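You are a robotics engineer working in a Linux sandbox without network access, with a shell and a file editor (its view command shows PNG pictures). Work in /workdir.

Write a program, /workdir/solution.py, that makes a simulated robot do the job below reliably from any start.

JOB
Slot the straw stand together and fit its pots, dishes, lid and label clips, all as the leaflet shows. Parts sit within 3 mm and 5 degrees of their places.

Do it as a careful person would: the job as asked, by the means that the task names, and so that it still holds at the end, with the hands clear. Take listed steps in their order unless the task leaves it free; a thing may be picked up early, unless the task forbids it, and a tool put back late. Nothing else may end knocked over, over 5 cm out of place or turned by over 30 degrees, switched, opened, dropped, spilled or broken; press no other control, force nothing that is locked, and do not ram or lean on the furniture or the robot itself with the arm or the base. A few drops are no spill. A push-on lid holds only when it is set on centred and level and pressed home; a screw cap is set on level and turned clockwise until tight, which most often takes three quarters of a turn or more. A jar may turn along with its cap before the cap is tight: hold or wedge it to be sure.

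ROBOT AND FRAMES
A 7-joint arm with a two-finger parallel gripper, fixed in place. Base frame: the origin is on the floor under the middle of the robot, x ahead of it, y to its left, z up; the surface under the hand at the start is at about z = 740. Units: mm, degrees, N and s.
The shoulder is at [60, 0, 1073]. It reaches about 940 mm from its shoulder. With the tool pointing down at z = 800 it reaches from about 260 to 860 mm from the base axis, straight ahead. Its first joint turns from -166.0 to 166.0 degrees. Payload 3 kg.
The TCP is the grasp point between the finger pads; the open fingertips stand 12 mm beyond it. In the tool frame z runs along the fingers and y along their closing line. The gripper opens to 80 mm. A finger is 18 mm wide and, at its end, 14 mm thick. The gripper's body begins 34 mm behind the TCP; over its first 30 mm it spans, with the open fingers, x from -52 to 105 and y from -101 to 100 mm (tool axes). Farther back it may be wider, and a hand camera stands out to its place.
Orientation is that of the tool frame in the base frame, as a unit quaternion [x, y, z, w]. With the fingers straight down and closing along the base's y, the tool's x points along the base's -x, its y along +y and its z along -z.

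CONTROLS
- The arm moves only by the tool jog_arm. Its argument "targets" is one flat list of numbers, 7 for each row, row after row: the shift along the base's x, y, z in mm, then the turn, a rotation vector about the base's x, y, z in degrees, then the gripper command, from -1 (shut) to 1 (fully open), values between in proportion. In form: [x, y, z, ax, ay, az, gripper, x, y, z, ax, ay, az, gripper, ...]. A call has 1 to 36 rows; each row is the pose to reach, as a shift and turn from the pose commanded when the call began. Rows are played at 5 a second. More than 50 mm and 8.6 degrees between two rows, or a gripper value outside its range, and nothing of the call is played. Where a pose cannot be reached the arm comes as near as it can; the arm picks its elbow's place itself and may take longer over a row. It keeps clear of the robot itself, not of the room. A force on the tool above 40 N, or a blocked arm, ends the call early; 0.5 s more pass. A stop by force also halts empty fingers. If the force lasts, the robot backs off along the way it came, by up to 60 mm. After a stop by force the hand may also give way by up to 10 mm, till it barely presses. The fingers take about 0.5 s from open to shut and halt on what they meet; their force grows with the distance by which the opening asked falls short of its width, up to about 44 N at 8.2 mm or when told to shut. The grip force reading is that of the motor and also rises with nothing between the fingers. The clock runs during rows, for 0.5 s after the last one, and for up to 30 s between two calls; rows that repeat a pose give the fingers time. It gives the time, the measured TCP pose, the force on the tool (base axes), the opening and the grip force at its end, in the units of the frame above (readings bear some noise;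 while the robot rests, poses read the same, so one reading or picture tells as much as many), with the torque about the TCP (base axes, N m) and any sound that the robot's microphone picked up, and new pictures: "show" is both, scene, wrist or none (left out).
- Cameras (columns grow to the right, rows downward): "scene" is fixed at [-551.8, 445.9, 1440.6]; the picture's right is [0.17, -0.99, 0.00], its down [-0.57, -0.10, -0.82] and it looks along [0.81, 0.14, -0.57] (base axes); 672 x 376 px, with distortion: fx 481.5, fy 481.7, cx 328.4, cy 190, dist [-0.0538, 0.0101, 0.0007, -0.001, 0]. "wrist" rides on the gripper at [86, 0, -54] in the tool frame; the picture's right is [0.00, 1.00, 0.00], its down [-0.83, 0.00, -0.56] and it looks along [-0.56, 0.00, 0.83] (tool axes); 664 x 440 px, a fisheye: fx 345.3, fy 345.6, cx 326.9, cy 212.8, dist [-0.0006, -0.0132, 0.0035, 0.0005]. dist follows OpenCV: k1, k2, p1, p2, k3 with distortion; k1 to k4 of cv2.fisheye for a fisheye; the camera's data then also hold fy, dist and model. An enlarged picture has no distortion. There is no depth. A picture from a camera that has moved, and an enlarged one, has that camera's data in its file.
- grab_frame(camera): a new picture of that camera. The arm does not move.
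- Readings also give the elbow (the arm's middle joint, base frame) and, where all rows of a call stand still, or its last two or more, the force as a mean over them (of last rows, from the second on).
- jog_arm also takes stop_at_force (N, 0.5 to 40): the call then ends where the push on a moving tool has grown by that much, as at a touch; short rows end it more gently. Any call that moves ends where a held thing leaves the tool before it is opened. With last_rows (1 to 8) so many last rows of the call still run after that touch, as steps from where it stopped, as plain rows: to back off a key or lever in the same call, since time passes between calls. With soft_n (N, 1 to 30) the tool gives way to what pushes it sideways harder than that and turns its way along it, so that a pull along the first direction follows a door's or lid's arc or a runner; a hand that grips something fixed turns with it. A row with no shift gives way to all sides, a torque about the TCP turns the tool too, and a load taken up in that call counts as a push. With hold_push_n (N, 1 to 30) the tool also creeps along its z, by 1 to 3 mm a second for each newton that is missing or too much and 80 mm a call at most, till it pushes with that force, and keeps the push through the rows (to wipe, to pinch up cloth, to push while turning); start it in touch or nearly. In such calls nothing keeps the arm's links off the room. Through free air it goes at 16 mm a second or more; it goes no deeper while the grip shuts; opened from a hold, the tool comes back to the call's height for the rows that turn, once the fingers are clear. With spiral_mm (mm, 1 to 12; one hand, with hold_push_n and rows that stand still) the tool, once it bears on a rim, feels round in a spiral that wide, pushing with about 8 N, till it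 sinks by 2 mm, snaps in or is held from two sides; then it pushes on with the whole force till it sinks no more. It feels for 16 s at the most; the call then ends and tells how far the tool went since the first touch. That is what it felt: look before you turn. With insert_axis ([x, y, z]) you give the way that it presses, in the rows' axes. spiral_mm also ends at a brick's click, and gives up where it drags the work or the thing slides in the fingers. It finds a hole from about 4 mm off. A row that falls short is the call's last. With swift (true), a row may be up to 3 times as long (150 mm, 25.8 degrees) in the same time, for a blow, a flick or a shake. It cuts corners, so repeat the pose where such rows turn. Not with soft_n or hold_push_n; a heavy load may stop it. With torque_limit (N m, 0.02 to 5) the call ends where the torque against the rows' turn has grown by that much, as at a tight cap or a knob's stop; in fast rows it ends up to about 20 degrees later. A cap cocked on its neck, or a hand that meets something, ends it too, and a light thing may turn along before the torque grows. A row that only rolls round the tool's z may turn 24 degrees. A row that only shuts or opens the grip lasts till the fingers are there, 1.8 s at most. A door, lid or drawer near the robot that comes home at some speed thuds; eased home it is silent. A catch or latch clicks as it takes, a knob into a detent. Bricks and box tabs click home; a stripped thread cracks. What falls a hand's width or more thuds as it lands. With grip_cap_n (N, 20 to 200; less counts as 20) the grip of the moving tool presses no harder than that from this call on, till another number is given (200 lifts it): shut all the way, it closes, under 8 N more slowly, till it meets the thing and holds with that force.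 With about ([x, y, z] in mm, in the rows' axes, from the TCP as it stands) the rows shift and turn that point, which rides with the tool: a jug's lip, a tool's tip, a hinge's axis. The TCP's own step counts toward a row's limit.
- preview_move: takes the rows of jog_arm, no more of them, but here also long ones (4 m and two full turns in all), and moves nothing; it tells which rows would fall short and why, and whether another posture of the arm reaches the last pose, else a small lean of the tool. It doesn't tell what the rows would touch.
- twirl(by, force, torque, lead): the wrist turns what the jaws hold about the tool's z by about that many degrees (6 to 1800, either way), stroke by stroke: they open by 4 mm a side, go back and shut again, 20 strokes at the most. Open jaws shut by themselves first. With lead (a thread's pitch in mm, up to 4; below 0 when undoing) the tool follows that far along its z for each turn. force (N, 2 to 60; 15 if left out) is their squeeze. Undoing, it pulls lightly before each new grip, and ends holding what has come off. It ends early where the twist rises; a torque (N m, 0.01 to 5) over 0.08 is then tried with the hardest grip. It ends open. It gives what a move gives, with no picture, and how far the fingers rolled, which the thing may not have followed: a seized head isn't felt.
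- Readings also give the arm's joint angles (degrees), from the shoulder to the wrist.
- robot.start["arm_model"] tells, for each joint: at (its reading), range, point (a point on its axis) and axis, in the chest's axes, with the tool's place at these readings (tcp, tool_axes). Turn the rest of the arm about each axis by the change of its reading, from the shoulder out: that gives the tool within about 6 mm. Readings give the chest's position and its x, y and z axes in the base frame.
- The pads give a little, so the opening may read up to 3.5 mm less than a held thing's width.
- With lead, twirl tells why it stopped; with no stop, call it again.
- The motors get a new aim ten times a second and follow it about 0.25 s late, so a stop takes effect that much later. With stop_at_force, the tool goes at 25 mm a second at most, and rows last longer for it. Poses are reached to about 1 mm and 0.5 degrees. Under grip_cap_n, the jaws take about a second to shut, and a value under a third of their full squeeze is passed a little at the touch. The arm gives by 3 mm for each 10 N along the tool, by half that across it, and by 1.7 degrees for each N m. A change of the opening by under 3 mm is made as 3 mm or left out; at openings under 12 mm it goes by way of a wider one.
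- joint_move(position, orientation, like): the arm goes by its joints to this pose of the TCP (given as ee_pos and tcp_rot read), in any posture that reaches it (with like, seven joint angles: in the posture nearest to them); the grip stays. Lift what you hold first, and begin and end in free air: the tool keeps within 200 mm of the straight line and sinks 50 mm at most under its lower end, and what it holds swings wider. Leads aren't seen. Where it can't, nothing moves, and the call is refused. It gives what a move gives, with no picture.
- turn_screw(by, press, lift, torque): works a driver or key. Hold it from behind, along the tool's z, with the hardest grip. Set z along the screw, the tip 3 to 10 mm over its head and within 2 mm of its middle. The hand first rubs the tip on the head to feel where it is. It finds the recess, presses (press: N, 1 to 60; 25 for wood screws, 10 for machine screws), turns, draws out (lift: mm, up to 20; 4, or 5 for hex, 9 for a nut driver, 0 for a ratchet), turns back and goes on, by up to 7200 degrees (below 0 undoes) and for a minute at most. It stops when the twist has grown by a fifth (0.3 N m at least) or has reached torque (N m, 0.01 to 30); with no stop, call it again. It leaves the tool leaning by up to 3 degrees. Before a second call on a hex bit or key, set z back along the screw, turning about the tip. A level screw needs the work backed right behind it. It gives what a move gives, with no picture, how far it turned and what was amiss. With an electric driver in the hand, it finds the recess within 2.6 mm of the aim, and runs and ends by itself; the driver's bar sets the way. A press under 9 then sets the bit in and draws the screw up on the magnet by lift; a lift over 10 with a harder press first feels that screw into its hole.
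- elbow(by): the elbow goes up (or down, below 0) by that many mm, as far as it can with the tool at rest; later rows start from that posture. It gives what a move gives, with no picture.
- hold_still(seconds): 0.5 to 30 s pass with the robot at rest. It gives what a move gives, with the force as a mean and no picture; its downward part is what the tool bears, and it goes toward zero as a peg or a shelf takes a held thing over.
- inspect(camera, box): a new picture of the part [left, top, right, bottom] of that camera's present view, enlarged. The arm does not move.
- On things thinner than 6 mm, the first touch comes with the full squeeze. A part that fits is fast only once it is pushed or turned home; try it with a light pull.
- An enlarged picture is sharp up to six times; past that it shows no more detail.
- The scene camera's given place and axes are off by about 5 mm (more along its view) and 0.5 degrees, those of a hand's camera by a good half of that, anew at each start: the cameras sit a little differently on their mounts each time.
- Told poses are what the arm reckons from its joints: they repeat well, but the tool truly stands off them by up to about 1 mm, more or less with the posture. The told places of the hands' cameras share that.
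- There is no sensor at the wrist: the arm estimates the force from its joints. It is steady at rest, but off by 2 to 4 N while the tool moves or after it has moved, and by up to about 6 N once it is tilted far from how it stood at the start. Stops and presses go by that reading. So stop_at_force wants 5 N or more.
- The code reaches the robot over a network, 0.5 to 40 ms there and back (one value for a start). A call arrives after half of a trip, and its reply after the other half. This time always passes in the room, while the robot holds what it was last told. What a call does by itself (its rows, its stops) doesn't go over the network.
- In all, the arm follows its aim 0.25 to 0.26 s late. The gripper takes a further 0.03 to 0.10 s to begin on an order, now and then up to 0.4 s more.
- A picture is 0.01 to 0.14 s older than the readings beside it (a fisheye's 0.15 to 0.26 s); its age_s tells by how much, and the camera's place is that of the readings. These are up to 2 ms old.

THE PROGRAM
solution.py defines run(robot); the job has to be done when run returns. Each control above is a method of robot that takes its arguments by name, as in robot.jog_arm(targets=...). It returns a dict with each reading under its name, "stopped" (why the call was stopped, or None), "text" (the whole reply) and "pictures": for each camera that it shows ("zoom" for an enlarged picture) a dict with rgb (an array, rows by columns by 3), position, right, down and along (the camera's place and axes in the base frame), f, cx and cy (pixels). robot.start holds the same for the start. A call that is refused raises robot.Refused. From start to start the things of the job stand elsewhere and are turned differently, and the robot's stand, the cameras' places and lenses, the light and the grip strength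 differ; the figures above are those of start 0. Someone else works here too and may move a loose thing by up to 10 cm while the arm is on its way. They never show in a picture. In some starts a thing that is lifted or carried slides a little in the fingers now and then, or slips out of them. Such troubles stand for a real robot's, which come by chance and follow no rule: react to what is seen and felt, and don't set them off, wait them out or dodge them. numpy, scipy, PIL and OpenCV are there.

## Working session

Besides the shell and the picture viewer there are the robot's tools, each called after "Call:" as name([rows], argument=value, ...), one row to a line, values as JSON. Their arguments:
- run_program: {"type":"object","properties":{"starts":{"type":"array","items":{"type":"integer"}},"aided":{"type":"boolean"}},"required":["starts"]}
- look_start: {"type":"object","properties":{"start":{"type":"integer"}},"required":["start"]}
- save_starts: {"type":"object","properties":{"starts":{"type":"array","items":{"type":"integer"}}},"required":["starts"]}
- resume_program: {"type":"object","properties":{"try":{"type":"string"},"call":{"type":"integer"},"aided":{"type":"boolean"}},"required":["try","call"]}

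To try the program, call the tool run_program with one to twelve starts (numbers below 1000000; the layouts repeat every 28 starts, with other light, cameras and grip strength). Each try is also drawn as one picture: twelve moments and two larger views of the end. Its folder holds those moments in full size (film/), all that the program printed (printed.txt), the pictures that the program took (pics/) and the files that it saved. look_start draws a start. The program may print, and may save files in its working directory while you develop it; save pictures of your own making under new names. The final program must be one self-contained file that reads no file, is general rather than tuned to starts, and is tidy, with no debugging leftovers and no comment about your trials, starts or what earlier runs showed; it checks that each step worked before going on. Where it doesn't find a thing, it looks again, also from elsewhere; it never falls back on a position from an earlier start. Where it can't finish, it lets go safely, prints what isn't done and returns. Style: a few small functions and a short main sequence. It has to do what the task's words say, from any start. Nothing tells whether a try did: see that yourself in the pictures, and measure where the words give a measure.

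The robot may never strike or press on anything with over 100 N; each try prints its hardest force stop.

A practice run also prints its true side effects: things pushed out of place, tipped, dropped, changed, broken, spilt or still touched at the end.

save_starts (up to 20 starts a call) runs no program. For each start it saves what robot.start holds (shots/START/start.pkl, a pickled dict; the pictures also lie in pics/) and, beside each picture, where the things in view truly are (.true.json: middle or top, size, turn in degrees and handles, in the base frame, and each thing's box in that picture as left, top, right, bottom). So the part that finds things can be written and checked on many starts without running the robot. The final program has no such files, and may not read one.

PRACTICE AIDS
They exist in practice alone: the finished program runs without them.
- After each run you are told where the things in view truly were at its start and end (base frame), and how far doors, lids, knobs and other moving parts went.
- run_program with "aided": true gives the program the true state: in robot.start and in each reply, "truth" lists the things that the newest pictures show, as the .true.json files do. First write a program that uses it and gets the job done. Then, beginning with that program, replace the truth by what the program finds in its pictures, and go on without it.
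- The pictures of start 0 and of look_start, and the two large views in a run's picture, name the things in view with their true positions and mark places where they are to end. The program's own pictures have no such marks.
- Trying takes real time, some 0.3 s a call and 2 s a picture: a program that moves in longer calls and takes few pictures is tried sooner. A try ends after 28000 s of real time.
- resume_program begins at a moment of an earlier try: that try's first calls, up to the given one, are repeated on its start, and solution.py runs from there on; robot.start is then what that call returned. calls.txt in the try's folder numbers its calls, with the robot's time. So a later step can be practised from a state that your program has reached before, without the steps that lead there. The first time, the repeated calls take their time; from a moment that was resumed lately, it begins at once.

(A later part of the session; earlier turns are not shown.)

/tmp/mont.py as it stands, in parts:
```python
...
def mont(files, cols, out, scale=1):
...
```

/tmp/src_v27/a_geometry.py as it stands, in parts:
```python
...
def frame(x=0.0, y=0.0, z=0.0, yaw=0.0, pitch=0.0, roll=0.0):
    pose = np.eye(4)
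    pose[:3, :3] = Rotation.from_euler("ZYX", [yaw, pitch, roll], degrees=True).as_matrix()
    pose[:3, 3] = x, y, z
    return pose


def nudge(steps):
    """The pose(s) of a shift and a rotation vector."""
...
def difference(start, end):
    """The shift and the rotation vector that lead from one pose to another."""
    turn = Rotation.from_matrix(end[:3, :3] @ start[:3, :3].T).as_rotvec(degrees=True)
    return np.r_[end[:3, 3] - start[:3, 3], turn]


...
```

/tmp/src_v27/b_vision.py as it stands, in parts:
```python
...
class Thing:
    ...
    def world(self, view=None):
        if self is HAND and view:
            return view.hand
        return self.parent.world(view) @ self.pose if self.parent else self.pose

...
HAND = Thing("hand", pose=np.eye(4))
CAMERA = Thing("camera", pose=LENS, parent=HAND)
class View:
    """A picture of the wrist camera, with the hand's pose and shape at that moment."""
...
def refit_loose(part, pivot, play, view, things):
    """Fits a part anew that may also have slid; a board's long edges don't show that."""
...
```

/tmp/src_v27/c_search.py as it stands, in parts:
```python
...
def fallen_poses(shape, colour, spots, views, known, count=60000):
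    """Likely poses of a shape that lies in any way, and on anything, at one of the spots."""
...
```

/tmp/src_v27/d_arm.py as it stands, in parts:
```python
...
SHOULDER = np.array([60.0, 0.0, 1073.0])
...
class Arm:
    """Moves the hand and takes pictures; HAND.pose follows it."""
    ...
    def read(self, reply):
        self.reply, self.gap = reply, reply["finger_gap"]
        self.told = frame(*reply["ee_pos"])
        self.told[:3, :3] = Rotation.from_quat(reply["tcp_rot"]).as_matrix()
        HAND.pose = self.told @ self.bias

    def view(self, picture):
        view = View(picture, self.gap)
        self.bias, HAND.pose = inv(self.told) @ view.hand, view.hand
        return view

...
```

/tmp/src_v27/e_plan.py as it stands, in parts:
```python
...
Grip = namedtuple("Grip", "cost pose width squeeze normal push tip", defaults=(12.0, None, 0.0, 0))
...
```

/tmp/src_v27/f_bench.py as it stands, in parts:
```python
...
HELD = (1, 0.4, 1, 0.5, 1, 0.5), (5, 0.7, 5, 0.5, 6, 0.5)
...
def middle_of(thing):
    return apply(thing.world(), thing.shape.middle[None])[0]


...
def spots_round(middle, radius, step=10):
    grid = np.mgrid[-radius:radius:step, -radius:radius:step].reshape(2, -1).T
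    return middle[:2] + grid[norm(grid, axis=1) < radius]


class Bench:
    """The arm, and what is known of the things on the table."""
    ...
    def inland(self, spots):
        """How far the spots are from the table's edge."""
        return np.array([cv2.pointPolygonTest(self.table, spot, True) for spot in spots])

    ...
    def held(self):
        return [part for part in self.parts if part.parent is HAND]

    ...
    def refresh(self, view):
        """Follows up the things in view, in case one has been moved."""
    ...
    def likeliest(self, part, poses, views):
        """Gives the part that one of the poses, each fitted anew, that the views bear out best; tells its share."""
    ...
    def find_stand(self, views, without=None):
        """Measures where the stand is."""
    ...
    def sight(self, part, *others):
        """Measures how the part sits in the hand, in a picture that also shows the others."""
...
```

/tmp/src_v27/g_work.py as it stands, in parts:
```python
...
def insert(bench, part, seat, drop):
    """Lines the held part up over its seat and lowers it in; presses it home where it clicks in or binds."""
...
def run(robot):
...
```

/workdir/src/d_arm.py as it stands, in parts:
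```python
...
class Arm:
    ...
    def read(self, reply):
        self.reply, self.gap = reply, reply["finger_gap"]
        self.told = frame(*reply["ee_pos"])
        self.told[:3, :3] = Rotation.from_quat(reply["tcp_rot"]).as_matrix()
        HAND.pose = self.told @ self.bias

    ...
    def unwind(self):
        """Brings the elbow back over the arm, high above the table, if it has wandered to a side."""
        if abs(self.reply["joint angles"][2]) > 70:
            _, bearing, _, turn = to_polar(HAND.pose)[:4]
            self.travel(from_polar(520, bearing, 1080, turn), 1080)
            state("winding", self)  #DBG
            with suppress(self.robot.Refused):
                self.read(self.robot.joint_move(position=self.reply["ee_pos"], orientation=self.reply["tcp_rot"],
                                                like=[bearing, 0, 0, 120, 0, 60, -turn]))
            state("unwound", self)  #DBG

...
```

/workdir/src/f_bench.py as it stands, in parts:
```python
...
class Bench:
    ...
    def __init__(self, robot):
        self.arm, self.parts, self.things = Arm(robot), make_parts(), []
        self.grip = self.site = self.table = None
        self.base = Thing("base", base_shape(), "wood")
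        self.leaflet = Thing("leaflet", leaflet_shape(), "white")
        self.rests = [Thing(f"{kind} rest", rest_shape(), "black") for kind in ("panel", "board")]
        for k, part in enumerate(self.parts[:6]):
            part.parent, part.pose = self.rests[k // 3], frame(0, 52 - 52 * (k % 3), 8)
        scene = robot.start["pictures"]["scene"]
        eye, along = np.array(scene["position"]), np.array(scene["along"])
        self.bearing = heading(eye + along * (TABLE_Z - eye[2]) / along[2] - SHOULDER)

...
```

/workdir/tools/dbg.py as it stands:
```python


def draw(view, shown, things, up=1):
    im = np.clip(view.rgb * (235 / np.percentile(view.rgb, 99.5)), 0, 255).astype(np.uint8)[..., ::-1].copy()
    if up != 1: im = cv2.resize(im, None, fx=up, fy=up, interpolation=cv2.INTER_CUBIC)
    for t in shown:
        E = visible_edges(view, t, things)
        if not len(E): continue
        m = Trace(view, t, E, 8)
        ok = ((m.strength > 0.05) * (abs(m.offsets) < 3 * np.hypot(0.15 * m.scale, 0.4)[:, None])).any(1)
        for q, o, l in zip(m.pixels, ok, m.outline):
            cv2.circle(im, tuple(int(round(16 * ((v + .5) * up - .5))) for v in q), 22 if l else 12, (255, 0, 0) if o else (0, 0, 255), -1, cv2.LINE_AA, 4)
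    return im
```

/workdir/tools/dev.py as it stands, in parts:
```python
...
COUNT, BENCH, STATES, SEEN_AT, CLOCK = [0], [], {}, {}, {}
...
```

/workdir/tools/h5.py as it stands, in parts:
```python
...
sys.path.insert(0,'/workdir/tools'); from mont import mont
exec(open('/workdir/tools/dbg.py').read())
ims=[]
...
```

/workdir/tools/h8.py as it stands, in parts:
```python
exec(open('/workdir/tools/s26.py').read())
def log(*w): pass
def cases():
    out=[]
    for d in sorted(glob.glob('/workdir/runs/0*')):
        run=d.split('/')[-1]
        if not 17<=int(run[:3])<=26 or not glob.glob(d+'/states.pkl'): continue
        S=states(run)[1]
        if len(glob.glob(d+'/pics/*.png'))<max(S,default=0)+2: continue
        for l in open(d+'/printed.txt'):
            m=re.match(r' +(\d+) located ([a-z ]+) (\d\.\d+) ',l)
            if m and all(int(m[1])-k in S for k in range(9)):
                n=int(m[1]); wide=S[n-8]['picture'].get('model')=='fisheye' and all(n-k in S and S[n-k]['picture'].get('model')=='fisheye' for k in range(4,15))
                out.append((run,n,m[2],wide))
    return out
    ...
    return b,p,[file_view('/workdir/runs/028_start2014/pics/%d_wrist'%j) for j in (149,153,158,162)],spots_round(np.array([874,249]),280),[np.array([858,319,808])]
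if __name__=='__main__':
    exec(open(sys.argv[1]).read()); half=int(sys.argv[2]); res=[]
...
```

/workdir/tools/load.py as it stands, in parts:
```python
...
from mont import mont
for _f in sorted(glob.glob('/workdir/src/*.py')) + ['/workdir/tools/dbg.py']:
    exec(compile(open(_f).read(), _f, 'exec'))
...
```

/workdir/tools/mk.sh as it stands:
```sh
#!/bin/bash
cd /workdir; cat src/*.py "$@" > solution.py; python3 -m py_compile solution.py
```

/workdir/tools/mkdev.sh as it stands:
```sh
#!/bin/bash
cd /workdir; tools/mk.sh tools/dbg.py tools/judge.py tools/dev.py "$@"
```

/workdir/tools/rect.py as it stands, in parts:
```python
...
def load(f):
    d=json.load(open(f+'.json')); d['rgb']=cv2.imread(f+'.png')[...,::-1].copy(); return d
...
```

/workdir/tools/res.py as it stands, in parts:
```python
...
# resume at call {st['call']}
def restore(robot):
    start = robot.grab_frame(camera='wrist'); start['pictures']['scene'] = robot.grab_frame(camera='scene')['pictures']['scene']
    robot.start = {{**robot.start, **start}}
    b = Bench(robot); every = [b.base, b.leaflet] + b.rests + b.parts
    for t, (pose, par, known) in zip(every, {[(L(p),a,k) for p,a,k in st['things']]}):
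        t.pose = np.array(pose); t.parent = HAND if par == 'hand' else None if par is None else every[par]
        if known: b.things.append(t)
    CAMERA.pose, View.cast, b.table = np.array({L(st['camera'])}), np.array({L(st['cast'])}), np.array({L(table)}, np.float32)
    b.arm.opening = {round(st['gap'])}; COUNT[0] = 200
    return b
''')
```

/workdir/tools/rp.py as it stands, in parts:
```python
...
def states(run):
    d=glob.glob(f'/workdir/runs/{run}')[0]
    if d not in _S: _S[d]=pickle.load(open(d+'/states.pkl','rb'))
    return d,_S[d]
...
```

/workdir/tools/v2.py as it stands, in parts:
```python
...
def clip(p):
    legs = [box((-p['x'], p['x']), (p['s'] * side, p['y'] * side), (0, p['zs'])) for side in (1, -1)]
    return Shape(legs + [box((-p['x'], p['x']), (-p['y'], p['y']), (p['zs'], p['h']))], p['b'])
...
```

```bash
cd /workdir && cp -r src /tmp/src_v28 && cat > tools/off.py <<'E'
# offline replay of a clean try from its recorded pictures:  off.py RUN [last picture]   (uses the source in SRC)
import glob, sys, pickle, json, os
sys.path.insert(0, '/workdir/tools')
for _f in sorted(glob.glob(os.environ.get('SRC', '/workdir/src') + '/*.py')) + ['/workdir/tools/dbg.py']:
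    exec(compile(open(_f).read(), _f, 'exec'))
import traceback
np.set_printoptions(precision=2, suppress=True, linewidth=200)
def log(*w): print('    ', *w, flush=True)
def note(tag, share, change, view, shown, bench):
    print('  ', view.number, tag, shown[0].name, round(share, 2), np.round(change, 2), flush=True)
    cv2.imwrite(OUT + '/d%03d_%s.jpg' % (view.number, tag.split()[0]), draw(view, shown, bench.things))
def state(tag, arm): pass
class End(BaseException): pass
def load_pic(f):
    p = json.load(open(f[:-4] + '.json')); p['rgb'] = cv2.imread(f)[..., ::-1].copy(); return p
class Fake:
    class Refused(Exception): pass
    def __init__(s, d, last):
        s.files = sorted(glob.glob(d + '/pics/*.png'), key=lambda f: int(os.path.basename(f).split('_')[0]))[2:]
        w = load_pic(d + '/pics/000_wrist.png'); s.k, s.gap, s.last = 0, 80.0, last
        s.pose = View(w, 80).hand
        s.start = s.reply({'wrist': w, 'scene': load_pic(d + '/pics/000_scene.png')})
    def reply(s, pics=None):
        return {'stopped': None, 'ee_pos': s.pose[:3, 3].tolist(), 'tcp_rot': Rotation.from_matrix(s.pose[:3, :3]).as_quat().tolist(), 'finger_gap': s.gap,
                'joint angles': [0] * 7, 'pictures': pics or {}, 'time_s': 0}
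    def jog_arm(s, targets, **kw):
        r = np.reshape(targets, (-1, 7))[-1]; n = nudge(r[:6]); p = s.pose.copy(); p[:3, :3] = n[:3, :3] @ p[:3, :3]; p[:3, 3] += r[:3]; s.pose = p
        ask = (r[6] + 1) * 40; g = B[0].grip if B else None
        s.gap = g.width if g and (abs(ask - np.clip(g.width - g.squeeze, 0, 80)) < .01 or B[0].held()) else ask
        return s.reply()
    def hold_still(s, **kw): return s.reply()
    def pic(s, kind):
        if s.k == len(s.files): raise End
        f = s.files[s.k]; s.k += 1; s.number = int(os.path.basename(f).split('_')[0])
        if s.number > s.last: raise End
        p = load_pic(f); h = View(p, 80).hand; e = difference(s.pose, h)
        if kind not in f or norm(e) > 3: print('   MISMATCH', os.path.basename(f), kind, e.round(1))
        s.pose = h
        return s.reply({kind: p})
    def grab_frame(s, camera): return s.pic('wrist')
    def inspect(s, camera, box): return s.pic('zoom')
B, STATES = [], {}
_view, _init = Arm.view, Bench.__init__
def view_hook(self, picture):
    v = _view(self, picture); v.number = getattr(self.robot, 'number', 0)
    if B:
        b = B[0]; every = [b.base, b.leaflet] + b.rests + b.parts
        STATES[v.number] = dict(gap=self.gap, camera=CAMERA.pose, cast=View.cast, hand=HAND.pose, table=b.table, grip=b.grip and tuple(b.grip),
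            things=[(t.pose, 'hand' if t.parent is HAND else every.index(t.parent) if t.parent else None, t in b.things) for t in every])
    return v
def init_hook(self, robot): _init(self, robot); B.append(self)
def offline(run, n):
    "bench and view as they were at picture n of a replayed try"
    d = '/workdir/runs/' + run; S = pickle.load(open('/tmp/off_' + run + '/states.pkl', 'rb')); st = S[n]
    if not B: B.append(Bench(Fake(d, 0)))
    b = B[0]; every = [b.base, b.leaflet] + b.rests + b.parts; b.things = []
    for t, (pose, par, known) in zip(every, st['things']):
        t.pose = pose; t.parent = HAND if par == 'hand' else None if par is None else every[par]
        if known: b.things.append(t)
    CAMERA.pose, View.cast, HAND.pose, b.table = st['camera'], st['cast'], st['hand'], st['table']
    return b, pic_of(run, n, st['gap'])
def pic_of(run, n, gap=80):
    v = View(load_pic(glob.glob('/workdir/runs/%s/pics/%03d_*.png' % (run, n))[0]), gap); v.number = n; return v
OUT = '/tmp'
if __name__ == '__main__' and sys.argv[0].endswith('off.py'):
    Arm.view, Bench.__init__ = view_hook, init_hook
    OUT = '/tmp/off_' + sys.argv[1]; os.makedirs(OUT, exist_ok=True)
    try: run(Fake('/workdir/runs/' + sys.argv[1], int(sys.argv[2])))
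    except End: pass
    pickle.dump(STATES, open(OUT + '/states.pkl', 'wb'))
E
export OMP_NUM_THREADS=1
(python3 tools/off.py 032_start3022 375 > /tmp/o3022.txt 2>&1 &) ; python3 tools/off.py 032_start3115 291 > /tmp/o3115.txt 2>&1; sleep 45
grep -v "refresh \|search" /tmp/o3115.txt | cut -c1-150 | grep -n "arrange\|MISM" ; grep -v "refresh \|search" /tmp/o3115.txt | cut -c1-150 | tail -52
```

```text
2:     arrange 0 47.7
3:     arrange 0 44.4
32:   MISMATCH 150_zoom.png zoom [ 12.8  16.8 101.7   0.9   0.8 153. ]
35:   MISMATCH 155_wrist.png zoom [ 289.2 -171.3  293.8    0.7   -1.1   51.2]
38:   MISMATCH 158_zoom.png wrist [ 522.8 -344.2  157.7    0.8   -0.6   57. ]
39:   MISMATCH 166_zoom.png wrist [ 30.7 -42.  -48.7   0.2  -0.1 105.7]
40:   MISMATCH 169_zoom.png wrist [-29.9 -31.5 -67.7   0.1   0.1  15.7]
41:   MISMATCH 177_zoom.png wrist [-41.5 -57.4  20.8  -0.1  -0.  -20.9]
42:   MISMATCH 180_wrist.png wrist [ 480.2 -615.8  -23.9   -0.3    0.4 -140. ]
43:   MISMATCH 183_zoom.png wrist [-258.1 -736.2 -191.8    0.5   -0.1 -172.1]
44:   MISMATCH 190_zoom.png wrist [1037.8  133.  -242.3    0.4   -0.6 -104.7]
45:   MISMATCH 193_zoom.png wrist [-126.5  593.7 -363.5   -0.6   -0.2   52.8]
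56:   MISMATCH 200_zoom.png zoom [177.4 -37.1  69.8   0.1  -0.3 -32.3]
57:   MISMATCH 204_zoom.png zoom [147.7 -25.8  69.8   0.2  -0.6 157.8]
58:   MISMATCH 209_wrist.png zoom [ 129.2   -9.7  100.5   -0.1   -0.1 -103.1]
59:   MISMATCH 212_wrist.png zoom [116.1 -65.  100.6  -0.   -0.3  77.3]
63:   MISMATCH 215_wrist.png wrist [ 194.9 -357.3  100.5    0.1    0.3  -50.6]
64:   MISMATCH 218_wrist.png wrist [ 314.7 -236.6   -0.1    0.    -0.3   52.4]
65:   MISMATCH 222_zoom.png wrist [ 156.  -563.9   -3.3   -0.2    0.5 -165.6]
66:   MISMATCH 225_zoom.png wrist [ 878.9 -597.7   -3.2   -0.3   -0.3  -23.4]
67:   MISMATCH 228_zoom.png wrist [-75.5 397.1 -98.5  27.8  -2.4 -50.2]
68:   MISMATCH 231_zoom.png wrist [ -63.1  258.5  -98.5   27.5  -24.5 -153.8]
69:   MISMATCH 234_wrist.png wrist [  53.4  367.4 -152.4   -9.9    4.5   38.6]
70:   MISMATCH 238_zoom.png wrist [  -4.  -408.2 -342.3   28.1   -8.7 -130.9]
71:   MISMATCH 244_zoom.png wrist [ -51.4 -429.6 -511.6  -13.8    0.6   34. ]
72:   MISMATCH 247_zoom.png wrist [ 651.6  169.8 -680.5   40.6   -9.4 -163.7]
73:   MISMATCH 255_zoom.png wrist [1001.  -473.4 -945.3   -3.7   -0.8 -155.5]
85:   MISMATCH 258_wrist.png zoom [ 224.4 -310.1   14.6    0.1    0.   -88.5]
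86:   MISMATCH 261_zoom.png zoom [ 239.5 -332.  -117.1    0.     0.1   -1.2]
87:   MISMATCH 269_zoom.png zoom [ 66.6   9.4   2.9  -0.3   0.1 -82.6]
88:   MISMATCH 272_zoom.png zoom [ 67.2  12.7 -99.7  -1.2   0.2   7.9]
95:   MISMATCH 278_zoom.png wrist [ 418.9 -189.2 -278.7   -3.1   -0.1  -14.3]
96:   MISMATCH 281_zoom.png wrist [ 335.3 -171.8 -183.    -2.4    0.5 -111.6]
97:   MISMATCH 284_zoom.png wrist [ 643.1 -305.5 -362.7    2.4    1.9   46.3]
98:   MISMATCH 291_zoom.png wrist [ 182.3 -967.8 -522.4    3.3    3.4  113.9]
     pose 0.35 -402 [465. 468. 799.] 1.0
   MISMATCH 200_zoom.png zoom [177.4 -37.1  69.8   0.1  -0.3 -32.3]
   MISMATCH 204_zoom.png zoom [147.7 -25.8  69.8   0.2  -0.6 157.8]
   MISMATCH 209_wrist.png zoom [ 129.2   -9.7  100.5   -0.1   -0.1 -103.1]
   MISMATCH 212_wrist.png zoom [116.1 -65.  100.6  -0.   -0.3  77.3]
     pose 0.33 -632 [445. 390. 777.] -0.77
   212 located panel 0.33 [444.6  390.18 776.54 140.5 ]
panel: the panel is not to be seen
   MISMATCH 215_wrist.png wrist [ 194.9 -357.3  100.5    0.1    0.3  -50.6]
   MISMATCH 218_wrist.png wrist [ 314.7 -236.6   -0.1    0.    -0.3   52.4]
   MISMATCH 222_zoom.png wrist [ 156.  -563.9   -3.3   -0.2    0.5 -165.6]
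   MISMATCH 225_zoom.png wrist [ 878.9 -597.7   -3.2   -0.3   -0.3  -23.4]
   MISMATCH 228_zoom.png wrist [-75.5 397.1 -98.5  27.8  -2.4 -50.2]
   MISMATCH 231_zoom.png wrist [ -63.1  258.5  -98.5   27.5  -24.5 -153.8]
   MISMATCH 234_wrist.png wrist [  53.4  367.4 -152.4   -9.9    4.5   38.6]
   MISMATCH 238_zoom.png wrist [  -4.  -408.2 -342.3   28.1   -8.7 -130.9]
   MISMATCH 244_zoom.png wrist [ -51.4 -429.6 -511.6  -13.8    0.6   34. ]
   MISMATCH 247_zoom.png wrist [ 651.6  169.8 -680.5   40.6   -9.4 -163.7]
   MISMATCH 255_zoom.png wrist [1001.  -473.4 -945.3   -3.7   -0.8 -155.5]
     pose 0.71 410 [532. 396. 797.] 1.0
     pose 0.51 -893 [528. 404. 796.] 0.94
     pose 0.43 -1434 [500. 395. 772.] -0.74
     pose 0.44 -1180 [527. 412. 780.] -0.63
     pose 0.42 -1384 [531. 412. 788.] -0.92
     pose 0.46 -937 [471. 362. 797.] -0.22
     pose 0.43 -1294 [498. 376. 811.] -0.57
     pose 0.38 -1430 [492. 373. 806.] -0.02
     pose 0.08 -810 [280. 619. 790.] 1.0
     pose 0.71 434 [532. 396. 797.] 1.0
     pose 0.32 -702 [463. 470. 797.] 1.0
   MISMATCH 258_wrist.png zoom [ 224.4 -310.1   14.6    0.1    0.   -88.5]
   MISMATCH 261_zoom.png zoom [ 239.5 -332.  -117.1    0.     0.1   -1.2]
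   MISMATCH 269_zoom.png zoom [ 66.6   9.4   2.9  -0.3   0.1 -82.6]
   MISMATCH 272_zoom.png zoom [ 67.2  12.7 -99.7  -1.2   0.2   7.9]
     pose 0.7 103 [532. 394. 797.] 1.0
     pose 0.48 -148 [532. 394. 796.] 1.0
     pose 0.59 -87 [530. 394. 796.] -1.0
     pose 0.6 -94 [531. 396. 796.] -1.0
   272 located panel 0.7 [532.17 394.45 796.66   3.02]
panel: the panel is not to be seen
   MISMATCH 278_zoom.png wrist [ 418.9 -189.2 -278.7   -3.1   -0.1  -14.3]
   MISMATCH 281_zoom.png wrist [ 335.3 -171.8 -183.    -2.4    0.5 -111.6]
   MISMATCH 284_zoom.png wrist [ 643.1 -305.5 -362.7    2.4    1.9   46.3]
   MISMATCH 291_zoom.png wrist [ 182.3 -967.8 -522.4    3.3    3.4  113.9]
     pose 0.41 -70 [459. 399. 804.] -0.09
     pose 0.37 -132 [479. 431. 811.] -0.33
     pose 0.64 24 [459. 393. 808.] -0.22
     pose 0.28 -110 [448. 408. 781.] -0.73
     pose 0.41 -169 [483. 416. 810.] -0.42
     pose 0.91 27 [530. 473. 798.] -0.34
     pose 0.44 -36 [496. 445. 789.] -0.95
     pose 0.69 126 [532. 397. 799.] 1.0
```

```bash
cd /workdir && python3 - <<'E'
s=open('tools/off.py').read()
s=s.replace("""        f = s.files[s.k]; s.k += 1; s.number""","""        def far(k): return norm(difference(s.pose, View(load_pic(s.files[k]), 80).hand)) + 1000 * (kind not in s.files[k]) + 6 * abs(k - s.k)
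        k = min(range(max(s.k - 1, 0), min(s.k + 4, len(s.files))), key=far)
        if k != s.k: print('   SKIP', k - s.k)
        f = s.files[k]; s.k = k + 1; s.number""")
open('tools/off.py','w').write(s)
E
export OMP_NUM_THREADS=1
grep -c MISM /tmp/o3022.txt; grep -v "refresh \|search" /tmp/o3022.txt | cut -c1-150 | tail -75
python3 tools/off.py 032_start3115 291 > /tmp/o3115.txt 2>&1; grep -c MISM /tmp/o3115.txt;  grep -v "refresh \|search\| pose " /tmp/o3115.txt | cut -c1-150 | tail -52
```

```text
62
     pose 0.51 -162 [479. 428. 797.] 1.0
     pose 0.48 -228 [479. 430. 801.] -1.0
     pose 0.45 -214 [478. 430. 800.] -1.0
   267 located panel 0.51 [478.65 428.48 796.75   4.37]
panel: the panel is not to be seen
   MISMATCH 275_zoom.png wrist [-316.8  261.  -182.2   -1.     0.5  135.2]
   MISMATCH 278_zoom.png wrist [-180.8  339.2 -357.5   -0.2   -0.8  -40.2]
   MISMATCH 285_zoom.png wrist [ 64.6  44.1 -55.3  -0.3  -0.1 -34.9]
   MISMATCH 290_wrist.png wrist [-340.8  251.7 -155.4    0.2   -0.3  -39.3]
     refreshed panel rest [0. 0. 0.]
     refreshed lid [0. 0. 0.]
     refreshed yellow clip [0. 0. 0.]
     refreshed dish [0. 0. 0.]
   MISMATCH 293_zoom.png wrist [  12.9  645.2 -276.7    6.7   28.1   82. ]
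   MISMATCH 299_wrist.png wrist [-391.3 1147.8 -160.6    6.7  -30.6 -126.7]
   MISMATCH 302_wrist.png wrist [-1018.3  -697.2   -64.7     1.3    12.7   -95.7]
   MISMATCH 305_wrist.png wrist [-180.5  111.9  -95.    19.5   21.3  -69.1]
   MISMATCH 308_wrist.png wrist [ -62.3   91.7  -95.2   39.6    7.6 -171.4]
   MISMATCH 312_zoom.png wrist [ 454.1  -11.4 -276.2   -1.9   -0.6  -36.5]
   MISMATCH 315_zoom.png wrist [ 455.  -347.5 -640.6  -35.   -26.3  172.3]
     pose 0.68 74 [947. -12. 764.] 0.01
     pose 0.69 74 [927.  10. 773.] 0.0
     pose 0.63 52 [878.  63. 795.] 0.02
     pose 0.64 53 [893.  46. 788.] 0.0
     pose 0.63 48 [862.  79. 802.] 0.03
     pose 0.68 62 [908.  17. 779.] -0.06
     pose 0.65 58 [842. 100. 810.] 0.01
     pose 0.58 52 [908.  41. 776.] 0.02
     pose 0.59 -110 [481. 430. 797.] 1.0
     pose 0.59 -91 [481. 430. 797.] 1.0
     pose 0.28 -814 [462. 682. 798.] 1.0
   MISMATCH 318_zoom.png zoom [ 122.1  199.4 -629.    28.1    6.8   44.1]
   MISMATCH 321_zoom.png zoom [  77.6  275.8 -448.5  -30.5    5.5  -85.5]
   MISMATCH 325_wrist.png zoom [-832.4  771.3 -380.6  -12.9   27.5   76.2]
   MISMATCH 328_wrist.png zoom [-1642.4  1200.2   235.8    25.     15.7    62. ]
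     pose 0.67 63 [927.  10. 773.] 0.0
     pose 0.58 47 [928.  11. 773.] -0.0
     pose 0.59 -36 [927.   9. 773.] 0.01
     pose 0.64 54 [927.  10. 773.] 0.0
   328 located panel 0.67 [927.41  10.18 772.82  89.85]
panel: the panel is not to be seen
   MISMATCH 332_wrist.png wrist [ -259.6 -1863.2   373.6    19.6    38.   -171.4]
   MISMATCH 335_wrist.png wrist [-270.4  264.4    0.2   -0.3   -0.2  -59.6]
   MISMATCH 339_wrist.png wrist [-151.7 -472.4   95.6   -0.5  -30.1  -84.6]
   MISMATCH 342_wrist.png wrist [ 146.1 -599.7  186.6  -21.5   51.8  157.8]
     refreshed base [0. 0. 0.]
     refreshed panel rest [0. 0. 0.]
     refreshed green pot [57.11 -6.82  0.98]
     pose 0.41 -422 [605. 545. 813.] -0.65
     pose 0.4 -432 [559. 608. 806.] -0.95
     pose 0.32 -590 [595. 616. 802.] -0.77
     pose 0.31 -634 [604. 618. 790.] -0.74
     pose 0.46 -428 [582. 578. 813.] 0.54
     pose 0.44 -320 [581. 574. 820.] 0.18
     pose 0.41 -360 [503. 595. 844.] -0.96
     pose 0.39 -393 [581. 559. 837.] 0.16
     pose 0.59 -64 [484. 430. 797.] 1.0
     pose 0.58 -140 [483. 431. 800.] 1.0
     pose 0.33 -591 [461. 680. 801.] 1.0
   MISMATCH 345_wrist.png zoom [-45.2  38.9 174.3  14.7 -25.2 -82.7]
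   MISMATCH 348_wrist.png zoom [-188.7  120.6  174.8   -3.5  -26.6   21.5]
   MISMATCH 351_wrist.png zoom [-353.9  163.6  173.9  -23.1  -23.9  124.6]
   MISMATCH 355_wrist.png zoom [-852.8  379.4  333.7   22.8    3.8    6.1]
     pose 0.82 126 [482. 431. 797.] 1.0
     pose 0.65 -3 [482. 431. 798.] 1.0
     pose 0.78 55 [484. 432. 796.] -1.0
     pose 0.78 60 [480. 431. 797.] -1.0
   355 located panel 0.82 [481.72 431.09 797.44   1.36]
   MISMATCH 358_wrist.png zoom [-674.   110.8  174.3    0.5  -30.8   98.6]
panel: the base is out of sight
   MISMATCH 363_zoom.png wrist [-178.9  608.8  132.2   25.7   17.2  100.4]
   MISMATCH 366_zoom.png wrist [-90.1  28.3 -99.9  -0.1   0.    2.5]
   MISMATCH 369_zoom.png wrist [  -3.3   30.3 -100.6   -0.1    0.     1.8]
   MISMATCH 372_zoom.png wrist [  -1.1  -56.  -100.2    0.    -0.1    2.3]
     refreshed base [0. 0. 0.]
11
   MISMATCH 204_zoom.png zoom [ 21.6  -7.3  90.8   0.3   0.3 -24.3]
   204 in hand medium board 0.83 [-13.46  -0.07  -0.05   0.2   -0.01  -0.08]
   204 stand base 0.8 [-0.05 -0.09 -0.06  0.  ]
   SKIP -1
   MISMATCH 204_zoom.png zoom [ 31.6 -16.4  91.    0.2   0.5 -24.2]
   204 in hand medium board 0.8 [ 0.01 -0.08 -0.05  0.02  0.01  0.03]
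   204 stand base 0.8 [ 0. -0. -0. -0.]
   SKIP -1
   MISMATCH 204_zoom.png zoom [ 31.6 -16.4  91.    0.2   0.5 -24.3]
   204 in hand medium board 0.88 [ 7.8  -0.26 -0.79  0.12 -0.4   0.08]
   204 stand base 0.8 [0. 0. 0. 0.]
   SKIP -1
   MISMATCH 204_zoom.png zoom [-51.3  41.8  91.3   0.8  -0.2  75.8]
   204 stand base 0.83 [-0.02 -0.01 -0.02 -0.02]
   204 checked medium board 0.96 [-1.28  0.4  28.64 -0.69 -2.    0.12]
   SKIP -1
   204 stand base 0.83 [ 0.06  0.08  0.01 -0.  ]
   204 checked medium board 0.95 [-0.69 -0.11 31.09 -0.43 -3.03 -0.12]
medium board: it is not home
   231 located medium board 0.97 [599.39 345.11 819.44   1.9 ]
     == medium board fit 10.0 8  [-40.   0.  63.] 26 [630.  36. 851. -78.   1.   2.] [652.  29. 821. 109.  -0.  -0.]
   238 measured medium board 1.0 [ 0.52 -0.46  0.09 -0.   -0.    0.02]
   SKIP 2
   MISMATCH 255_zoom.png zoom [-8.3 32.1 13.2 -0.   0.1 55.2]
   255 in hand medium board 0.76 [-9.99 -1.67 -8.02  0.15 -7.22 -0.66]
   255 stand base 0.87 [ 0.5  -0.73 -0.04  0.08]
   SKIP -1
   MISMATCH 255_zoom.png zoom [-9.5 35.8 92.7  2.   7.7 55.7]
   255 in hand medium board 0.76 [-1.16 -0.02 -0.19 -0.01  0.04  0.05]
   255 stand base 0.87 [-0. -0. -0. -0.]
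   SKIP -1
   MISMATCH 255_zoom.png zoom [-10.5  36.6  92.8   2.    7.7  55.6]
   255 in hand medium board 0.82 [-1.87 -0.02 -0.03 -0.04  0.57  0.14]
   255 stand base 0.88 [-0. -0. -0. -0.]
   SKIP -1
   MISMATCH 255_zoom.png zoom [-12.3  38.2  93.1   1.9   7.1  55.5]
   255 in hand medium board 0.8 [ 0.16 -0.09 -0.17  0.03  0.07  0.04]
   255 stand base 0.88 [-0. -0. -0. -0.]
   SKIP -1
   MISMATCH 255_zoom.png zoom [16.5 40.5 92.   1.7  7.3 55.4]
   255 stand base 0.91 [ 0.   -0.01 -0.04 -0.  ]
   255 checked medium board 0.91 [ 0.42 -0.04  0.13  0.1  -0.06  0.1 ]
     == low board fit 5.8 8  [40.  0. 36.] 0 [712.   5. 784. 123.  -0.   0.] [676.  37. 794. -79.   0.  -0.]
   261 measured low board 1.0 [-0.22  0.05  0.06 -0.   -0.    0.09]
   269 in hand low board 0.99 [ 1.07 -0.29  0.83 -1.26  0.63 -0.24]
   269 stand base 0.94 [-0.    0.1  -0.2   0.08]
   272 in hand low board 1.0 [ 0.28  0.09 -0.55 -0.18 -0.12  0.06]
   272 stand base 0.84 [-0.31 -0.21  0.21  0.02]
   MISMATCH 278_zoom.png zoom [ -45.    21.8 -124.7   -0.8    2.   123.8]
   278 stand base 0.63 [-0.63  1.14 -0.07  0.33]
   278 checked low board 0.69 [ 0.26 -1.56 -0.14  0.84  0.59 -0.12]
   SKIP 3
```

```bash
cd /workdir && cat > tools/pm.py <<'E'
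import cv2, numpy as np, glob, sys
def pm(run,names,out,w=4,size=380):
    ims=[]
    for n in names:
        f=glob.glob(f'/workdir/runs/{run}/pics/{n:03d}_*.png')[0]
        im=cv2.imread(f); s=size/max(im.shape[:2]); im=cv2.resize(im,None,fx=s,fy=s,interpolation=cv2.INTER_AREA)
        t=np.zeros((size,size,3),np.uint8); t[:im.shape[0],:im.shape[1]]=im
        cv2.putText(t,str(n),(4,18),0,0.6,(0,0,255),2); ims.append(t)
    while len(ims)%w: ims.append(ims[0]*0)
    cv2.imwrite(out,np.vstack([np.hstack(ims[i:i+w]) for i in range(0,len(ims),w)]))
if __name__=='__main__': pm(sys.argv[1],[int(a) for a in sys.argv[3:]],sys.argv[2])
E
python3 tools/pm.py 032_start3022 /tmp/m2.png 290 293 299 302 312 315 318 321; grep -n "MISM" /tmp/o3022.txt | head -3; grep "arrange\|calib" /tmp/o3022.txt
```

```text
44:   MISMATCH 113_zoom.png zoom [ 16.1 -12.9 101.8   4.2  -6.5 143.6]
47:   MISMATCH 117_wrist.png zoom [ 53.  196.4 205.3  -3.8  -0.4  51.8]
50:   MISMATCH 121_zoom.png zoom [123.7  50.2 120.9  -8.8  -1.1 176.1]
   40 calibrated base 0.95 [-2.48  0.77 -2.1  -0.18 -0.16  0.05]
     arrange 0 104.3
     arrange 0 104.6
     arrange 20.0 65.0
     arrange 20.0 65.0
     arrange 23.0 83.3
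     arrange 23.0 76.4
```

View /tmp/m2.png

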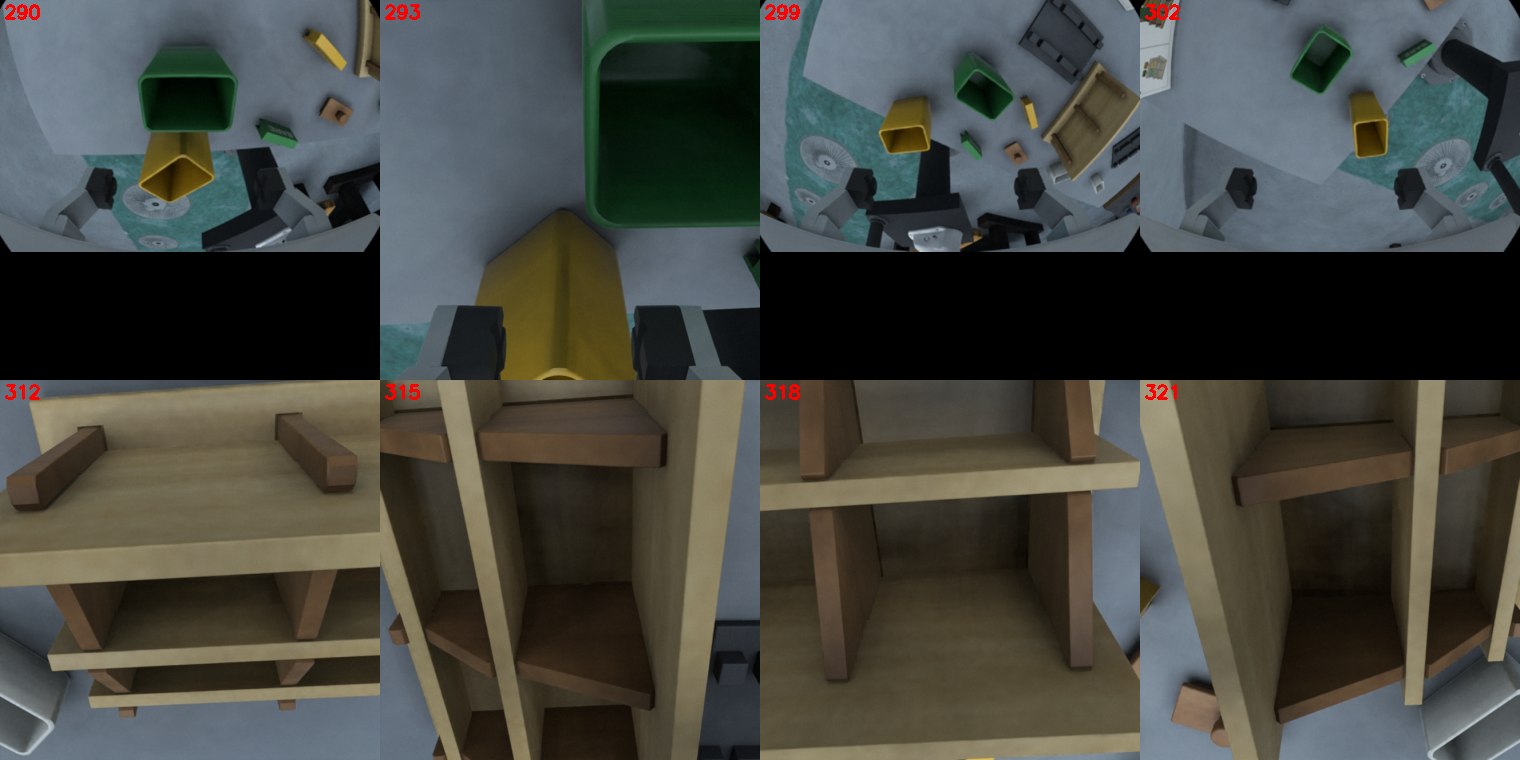

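```bash
cd /workdir && cat > tools/o1.py <<'E'
exec(open('/workdir/tools/off.py').read())
run='032_start3022'
def setup():
    b,v=offline(run,57)
    b.base.pose=frame(533.2,497,740,51.7)
    for p in b.parts[:6]: p.pose,p.parent=p.seat,b.base
    b.find_stand([pic_of(run,285)])
    return b
if __name__=='__main__':
  b=setup()
  views=[pic_of(run,n) for n in (299,302,305,308)]
  pot=b.parts[6]; near=np.r_[middle_of(pot)[:2],770]; before=pot.pose
  b.things=[t for t in b.things if t is not pot]
  b.refresh(views[0])
  spots=spots_round(near,280); spots = spots[(b.inland(spots) > -20) & (norm(spots - SHOULDER[:2], axis=1) < 950)]
  t0=time.time()
  P=fallen_poses(pot.shape,pot.colour,spots,views,b.things); print(time.time()-t0)
  print(b.likeliest(pot,[*P,before,b.base.pose@pot.seat],views))
  print('true'); print(b.likeliest(pot,[frame(279,646,740,-48)],views))
  mont([draw(v,[pot],b.things,2)[100:500,400:950] for v in views],2,'/tmp/m3.png')
E
sed -i 's/^import glob, sys, pickle, json, os$/import glob, sys, pickle, json, os, time/; s/^import traceback$/import traceback\nfrom mont import mont/' tools/off.py
OMP_NUM_THREADS=1 python3 tools/o1.py
```

```text
   285 stand base 0.85 [ 0.5  -0.15 -0.31 -0.37]
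     refresh base 0.89 [-0.86 -0.86  0.04]
     refresh panel rest 0.8 [-1.91 -2.3  -0.68]
     refresh yellow pot 0.92 [-2.29 -0.59 -0.05]
     refresh dish 0.93 [-2.09 -2.16 -0.72]
     refresh lid 0.84 [-2.55  0.37 -0.17]
     refresh green clip 0.95 [-1.84  0.78  0.47]
     refresh yellow clip 0.84 [-1.92 -0.71  0.61]
13.279489040374756
     pose 0.61 -150 [281. 645. 786.] 1.0
     pose 0.63 -142 [281. 645. 786.] 1.0
     pose 0.6 -166 [280. 644. 788.] -1.0
     pose 0.6 -178 [280. 644. 788.] -1.0
     pose 0.46 -354 [266. 655. 805.] 0.01
     pose 0.46 -358 [266. 655. 805.] 0.01
     pose 0.53 -354 [290. 633. 805.] -0.03
     pose 0.22 -1068 [226. 653. 789.] 1.0
     pose 0.27 -106 [488. 478. 809.] 1.0
0.265625
true
     pose 0.61 -68 [280. 645. 788.] 1.0
0.6083086053412463
```

View /tmp/m3.png

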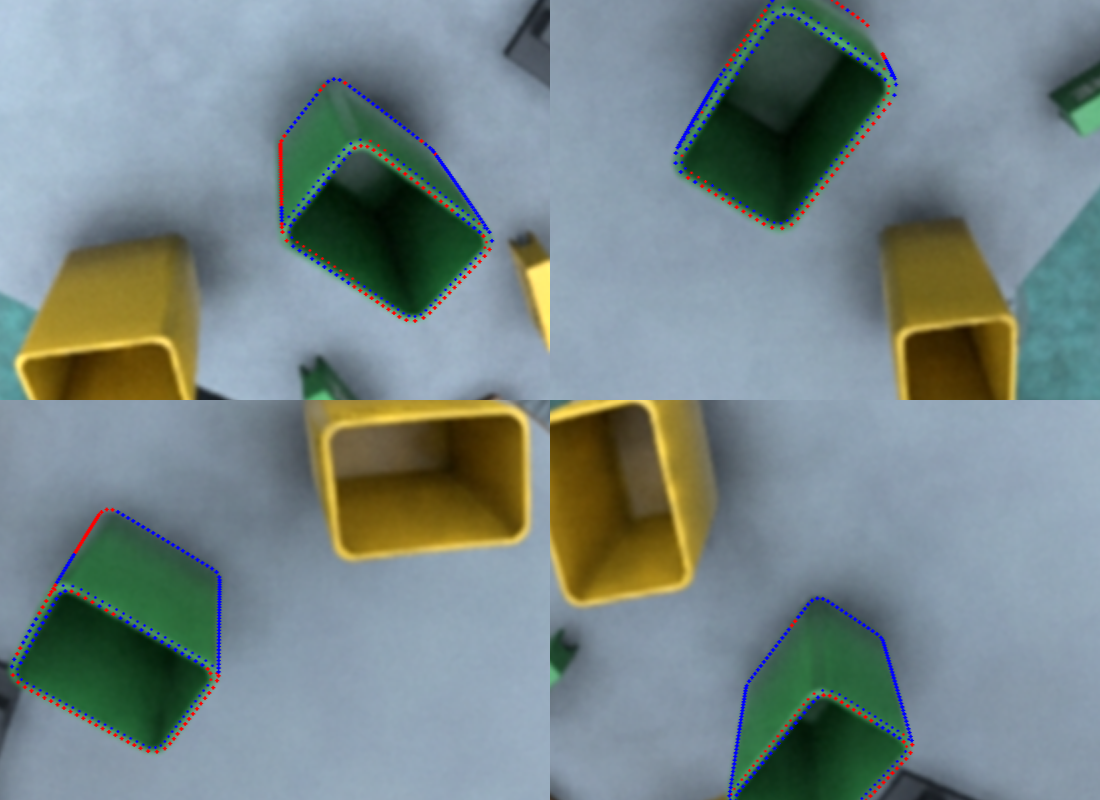

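```bash
cd /workdir && cat > tools/o2.py <<'E'
exec(open('/workdir/tools/off.py').read())
run,n=sys.argv[1],int(sys.argv[2])
b,v=offline(run,n)
part=b.held()[0]
refit_loose(part, inv(part.pose), HELD, v, b.things); b.find_stand([v])
every=[b.base,b.leaflet]+b.rests+b.parts
L=lambda a:np.round(a,6).tolist()
things=[(L(t.pose),'hand' if t.parent is HAND else every.index(t.parent) if t.parent else None,t in b.things) for t in every]
open('/tmp/restore.py','w').write(f'''

def restore(robot):
    print({{k: v for k, v in robot.start.items() if k not in ('pictures', 'arm_model', 'truth', 'text')}})
    start = robot.grab_frame(camera='wrist'); start['pictures']['scene'] = robot.grab_frame(camera='scene')['pictures']['scene']
    robot.start = {{**robot.start, **start}}
    b = Bench(robot); every = [b.base, b.leaflet] + b.rests + b.parts
    for t, (pose, par, known) in zip(every, {things}):
        t.pose = np.array(pose); t.parent = HAND if par == 'hand' else None if par is None else every[par]
        if known: b.things.append(t)
    CAMERA.pose, View.cast, b.table = np.array({L(CAMERA.pose)}), np.array({L(View.cast)}), np.array({L(b.table)}, np.float32)
    b.arm.opening = 0; COUNT[0] = 200
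    b.grip = Grip(0, inv(b.held()[0].pose), 8)
    return b
''')
seat=min(part.seats,key=lambda s:norm(difference(b.base.pose@s,part.world())))
print(difference(np.eye(4),inv(b.base.pose@seat)@part.world()), inv(part.pose))
E
OMP_NUM_THREADS=1 python3 tools/o2.py 032_start3115 272
cat > tools/x8.py <<'E'


def where(b, part, tag):
    seat = min(part.seats, key=lambda s: norm(difference(b.base.pose @ s, part.world())))
    middle = frame(*part.shape.middle)
    print(tag, 'in seat frame', difference(np.eye(4), inv(b.base.pose @ seat @ middle) @ part.world() @ middle), flush=True)
    state(tag, b.arm)
    print('   truth', [(t['name'], t['centre'], t['yaw'], t['tilt']) for t in b.arm.robot.last.get('truth', []) if 'board' in t['name'] or 'panel' in t['name'] or 'base' in t['name']])


def _run(robot):
    b = restore(robot)
    part = b.held()[0]
    where(b, part, 'as believed')
    b.find_stand([b.sight(part, b.base)])
    where(b, part, 'as seen')
E
tools/mkdev.sh /tmp/restore.py tools/x8.py
```

```text
   272 stand base 0.84 [-0.3  -0.19  0.22  0.02]
[ 0.15 -0.17 42.51 -0.35  0.14 -0.22] [[ 1.    0.   -0.01 39.36]
 [ 0.   -1.    0.02 -0.74]
 [-0.01 -0.02 -1.   35.84]
 [ 0.    0.    0.    1.  ]]
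```

Call:
resume_program(try="032_start3115", call=241, aided=true)

```text
start 3115: the program ran to its end; ended at 459 s after 5 calls; force stops 0; side effects: stand low is still touched; picture: runs/034_start3115/film.png
truly, at the start (base frame, mm): stand base middle [597.0, 344.0, 749.0], turned 139.0 degrees; cross panel middle [389.0, 538.0, 798.0], turned -42.0 degrees; low slotted board middle [744.0, 97.0, 766.0], turned -52.0 degrees; cross panel middle [427.0, 503.0, 798.0], turned -42.0 degrees; medium slotted board middle [785.0, 129.0, 781.0], turned -52.0 degrees; cross panel middle [465.0, 468.0, 798.0], turned -42.0 degrees; tall slotted board middle [825.0, 161.0, 808.0], turned -52.0 degrees; green straw pot middle [266.0, 471.0, 790.0], turned -87.0 degrees; sugar dish middle [451.0, 253.0, 763.0], turned -137.0 degrees; green label clip middle [574.0, 568.0, 757.0], turned -29.0 degrees; yellow straw pot middle [453.0, 654.0, 790.0], turned -139.0 degrees; sugar dish middle [845.0, 428.0, 763.0], turned -34.0 degrees; yellow label clip middle [387.0, 352.0, 757.0], turned -11.0 degrees; dish lid middle [568.0, 186.0, 754.0], turned 144.0 degrees; board rest middle [785.0, 129.0, 751.0], turned -52.0 degrees
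truly, at the end (base frame, mm): stand base middle [594.0, 340.0, 749.0], turned 138.0 degrees; cross panel middle [594.0, 340.0, 798.0], turned 138.0 degrees; low slotted board middle [630.0, 381.0, 788.0], turned 138.0 degrees; cross panel middle [656.0, 284.0, 798.0], turned 138.0 degrees; medium slotted board middle [599.0, 346.0, 791.0], turned -42.0 degrees; cross panel middle [532.0, 396.0, 798.0], turned 138.0 degrees; tall slotted board middle [557.0, 300.0, 818.0], turned 138.0 degrees; green straw pot middle [266.0, 471.0, 790.0], turned -87.0 degrees; sugar dish middle [451.0, 253.0, 763.0], turned -137.0 degrees; green label clip middle [574.0, 568.0, 757.0], turned -29.0 degrees; yellow straw pot middle [453.0, 654.0, 790.0], turned -139.0 degrees; sugar dish middle [121.0, 579.0, 763.0], turned 91.0 degrees; yellow label clip middle [387.0, 352.0, 757.0], turned -11.0 degrees; dish lid middle [568.0, 186.0, 754.0], turned 144.0 degrees; panel rest middle [427.0, 503.0, 751.0], turned 48.0 degrees; board rest middle [784.0, 129.0, 751.0], turned -51.0 degrees
```

Call:
resume_program(try="032_start3115", call=242, aided=true)

```text
start 3115: the program ran to its end; ended at 464 s after 5 calls; force stops 0; side effects: stand low is still touched; stand panel1 does not stay where it was left; stand low does not stay where it was left; picture: runs/035_start3115/film.png
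truly, at the start (base frame, mm): stand base middle [597.0, 344.0, 749.0], turned 139.0 degrees; cross panel middle [389.0, 538.0, 798.0], turned -42.0 degrees; low slotted board middle [744.0, 97.0, 766.0], turned -52.0 degrees; cross panel middle [427.0, 503.0, 798.0], turned -42.0 degrees; medium slotted board middle [785.0, 129.0, 781.0], turned -52.0 degrees; cross panel middle [465.0, 468.0, 798.0], turned -42.0 degrees; tall slotted board middle [825.0, 161.0, 808.0], turned -52.0 degrees; green straw pot middle [266.0, 471.0, 790.0], turned -87.0 degrees; sugar dish middle [451.0, 253.0, 763.0], turned -137.0 degrees; green label clip middle [574.0, 568.0, 757.0], turned -29.0 degrees; yellow straw pot middle [453.0, 654.0, 790.0], turned -139.0 degrees; sugar dish middle [845.0, 428.0, 763.0], turned -34.0 degrees; yellow label clip middle [387.0, 352.0, 757.0], turned -11.0 degrees; dish lid middle [568.0, 186.0, 754.0], turned 144.0 degrees; board rest middle [785.0, 129.0, 751.0], turned -52.0 degrees
truly, at the end (base frame, mm): stand base middle [594.0, 340.0, 749.0], turned 138.0 degrees; cross panel middle [594.0, 340.0, 798.0], turned 138.0 degrees; low slotted board middle [630.0, 381.0, 787.0], turned 138.0 degrees; cross panel middle [656.0, 284.0, 799.0], turned 138.0 degrees; medium slotted board middle [599.0, 346.0, 791.0], turned -42.0 degrees; cross panel middle [532.0, 397.0, 798.0], turned 138.0 degrees; tall slotted board middle [557.0, 300.0, 819.0], turned 138.0 degrees; green straw pot middle [266.0, 471.0, 790.0], turned -87.0 degrees; sugar dish middle [451.0, 253.0, 763.0], turned -137.0 degrees; green label clip middle [574.0, 568.0, 757.0], turned -29.0 degrees; yellow straw pot middle [453.0, 654.0, 790.0], turned -139.0 degrees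; sugar dish middle [121.0, 579.0, 763.0], turned 91.0 degrees; yellow label clip middle [387.0, 352.0, 757.0], turned -11.0 degrees; dish lid middle [568.0, 186.0, 754.0], turned 144.0 degrees; panel rest middle [427.0, 503.0, 751.0], turned 48.0 degrees; board rest middle [784.0, 129.0, 751.0], turned -51.0 degrees
```

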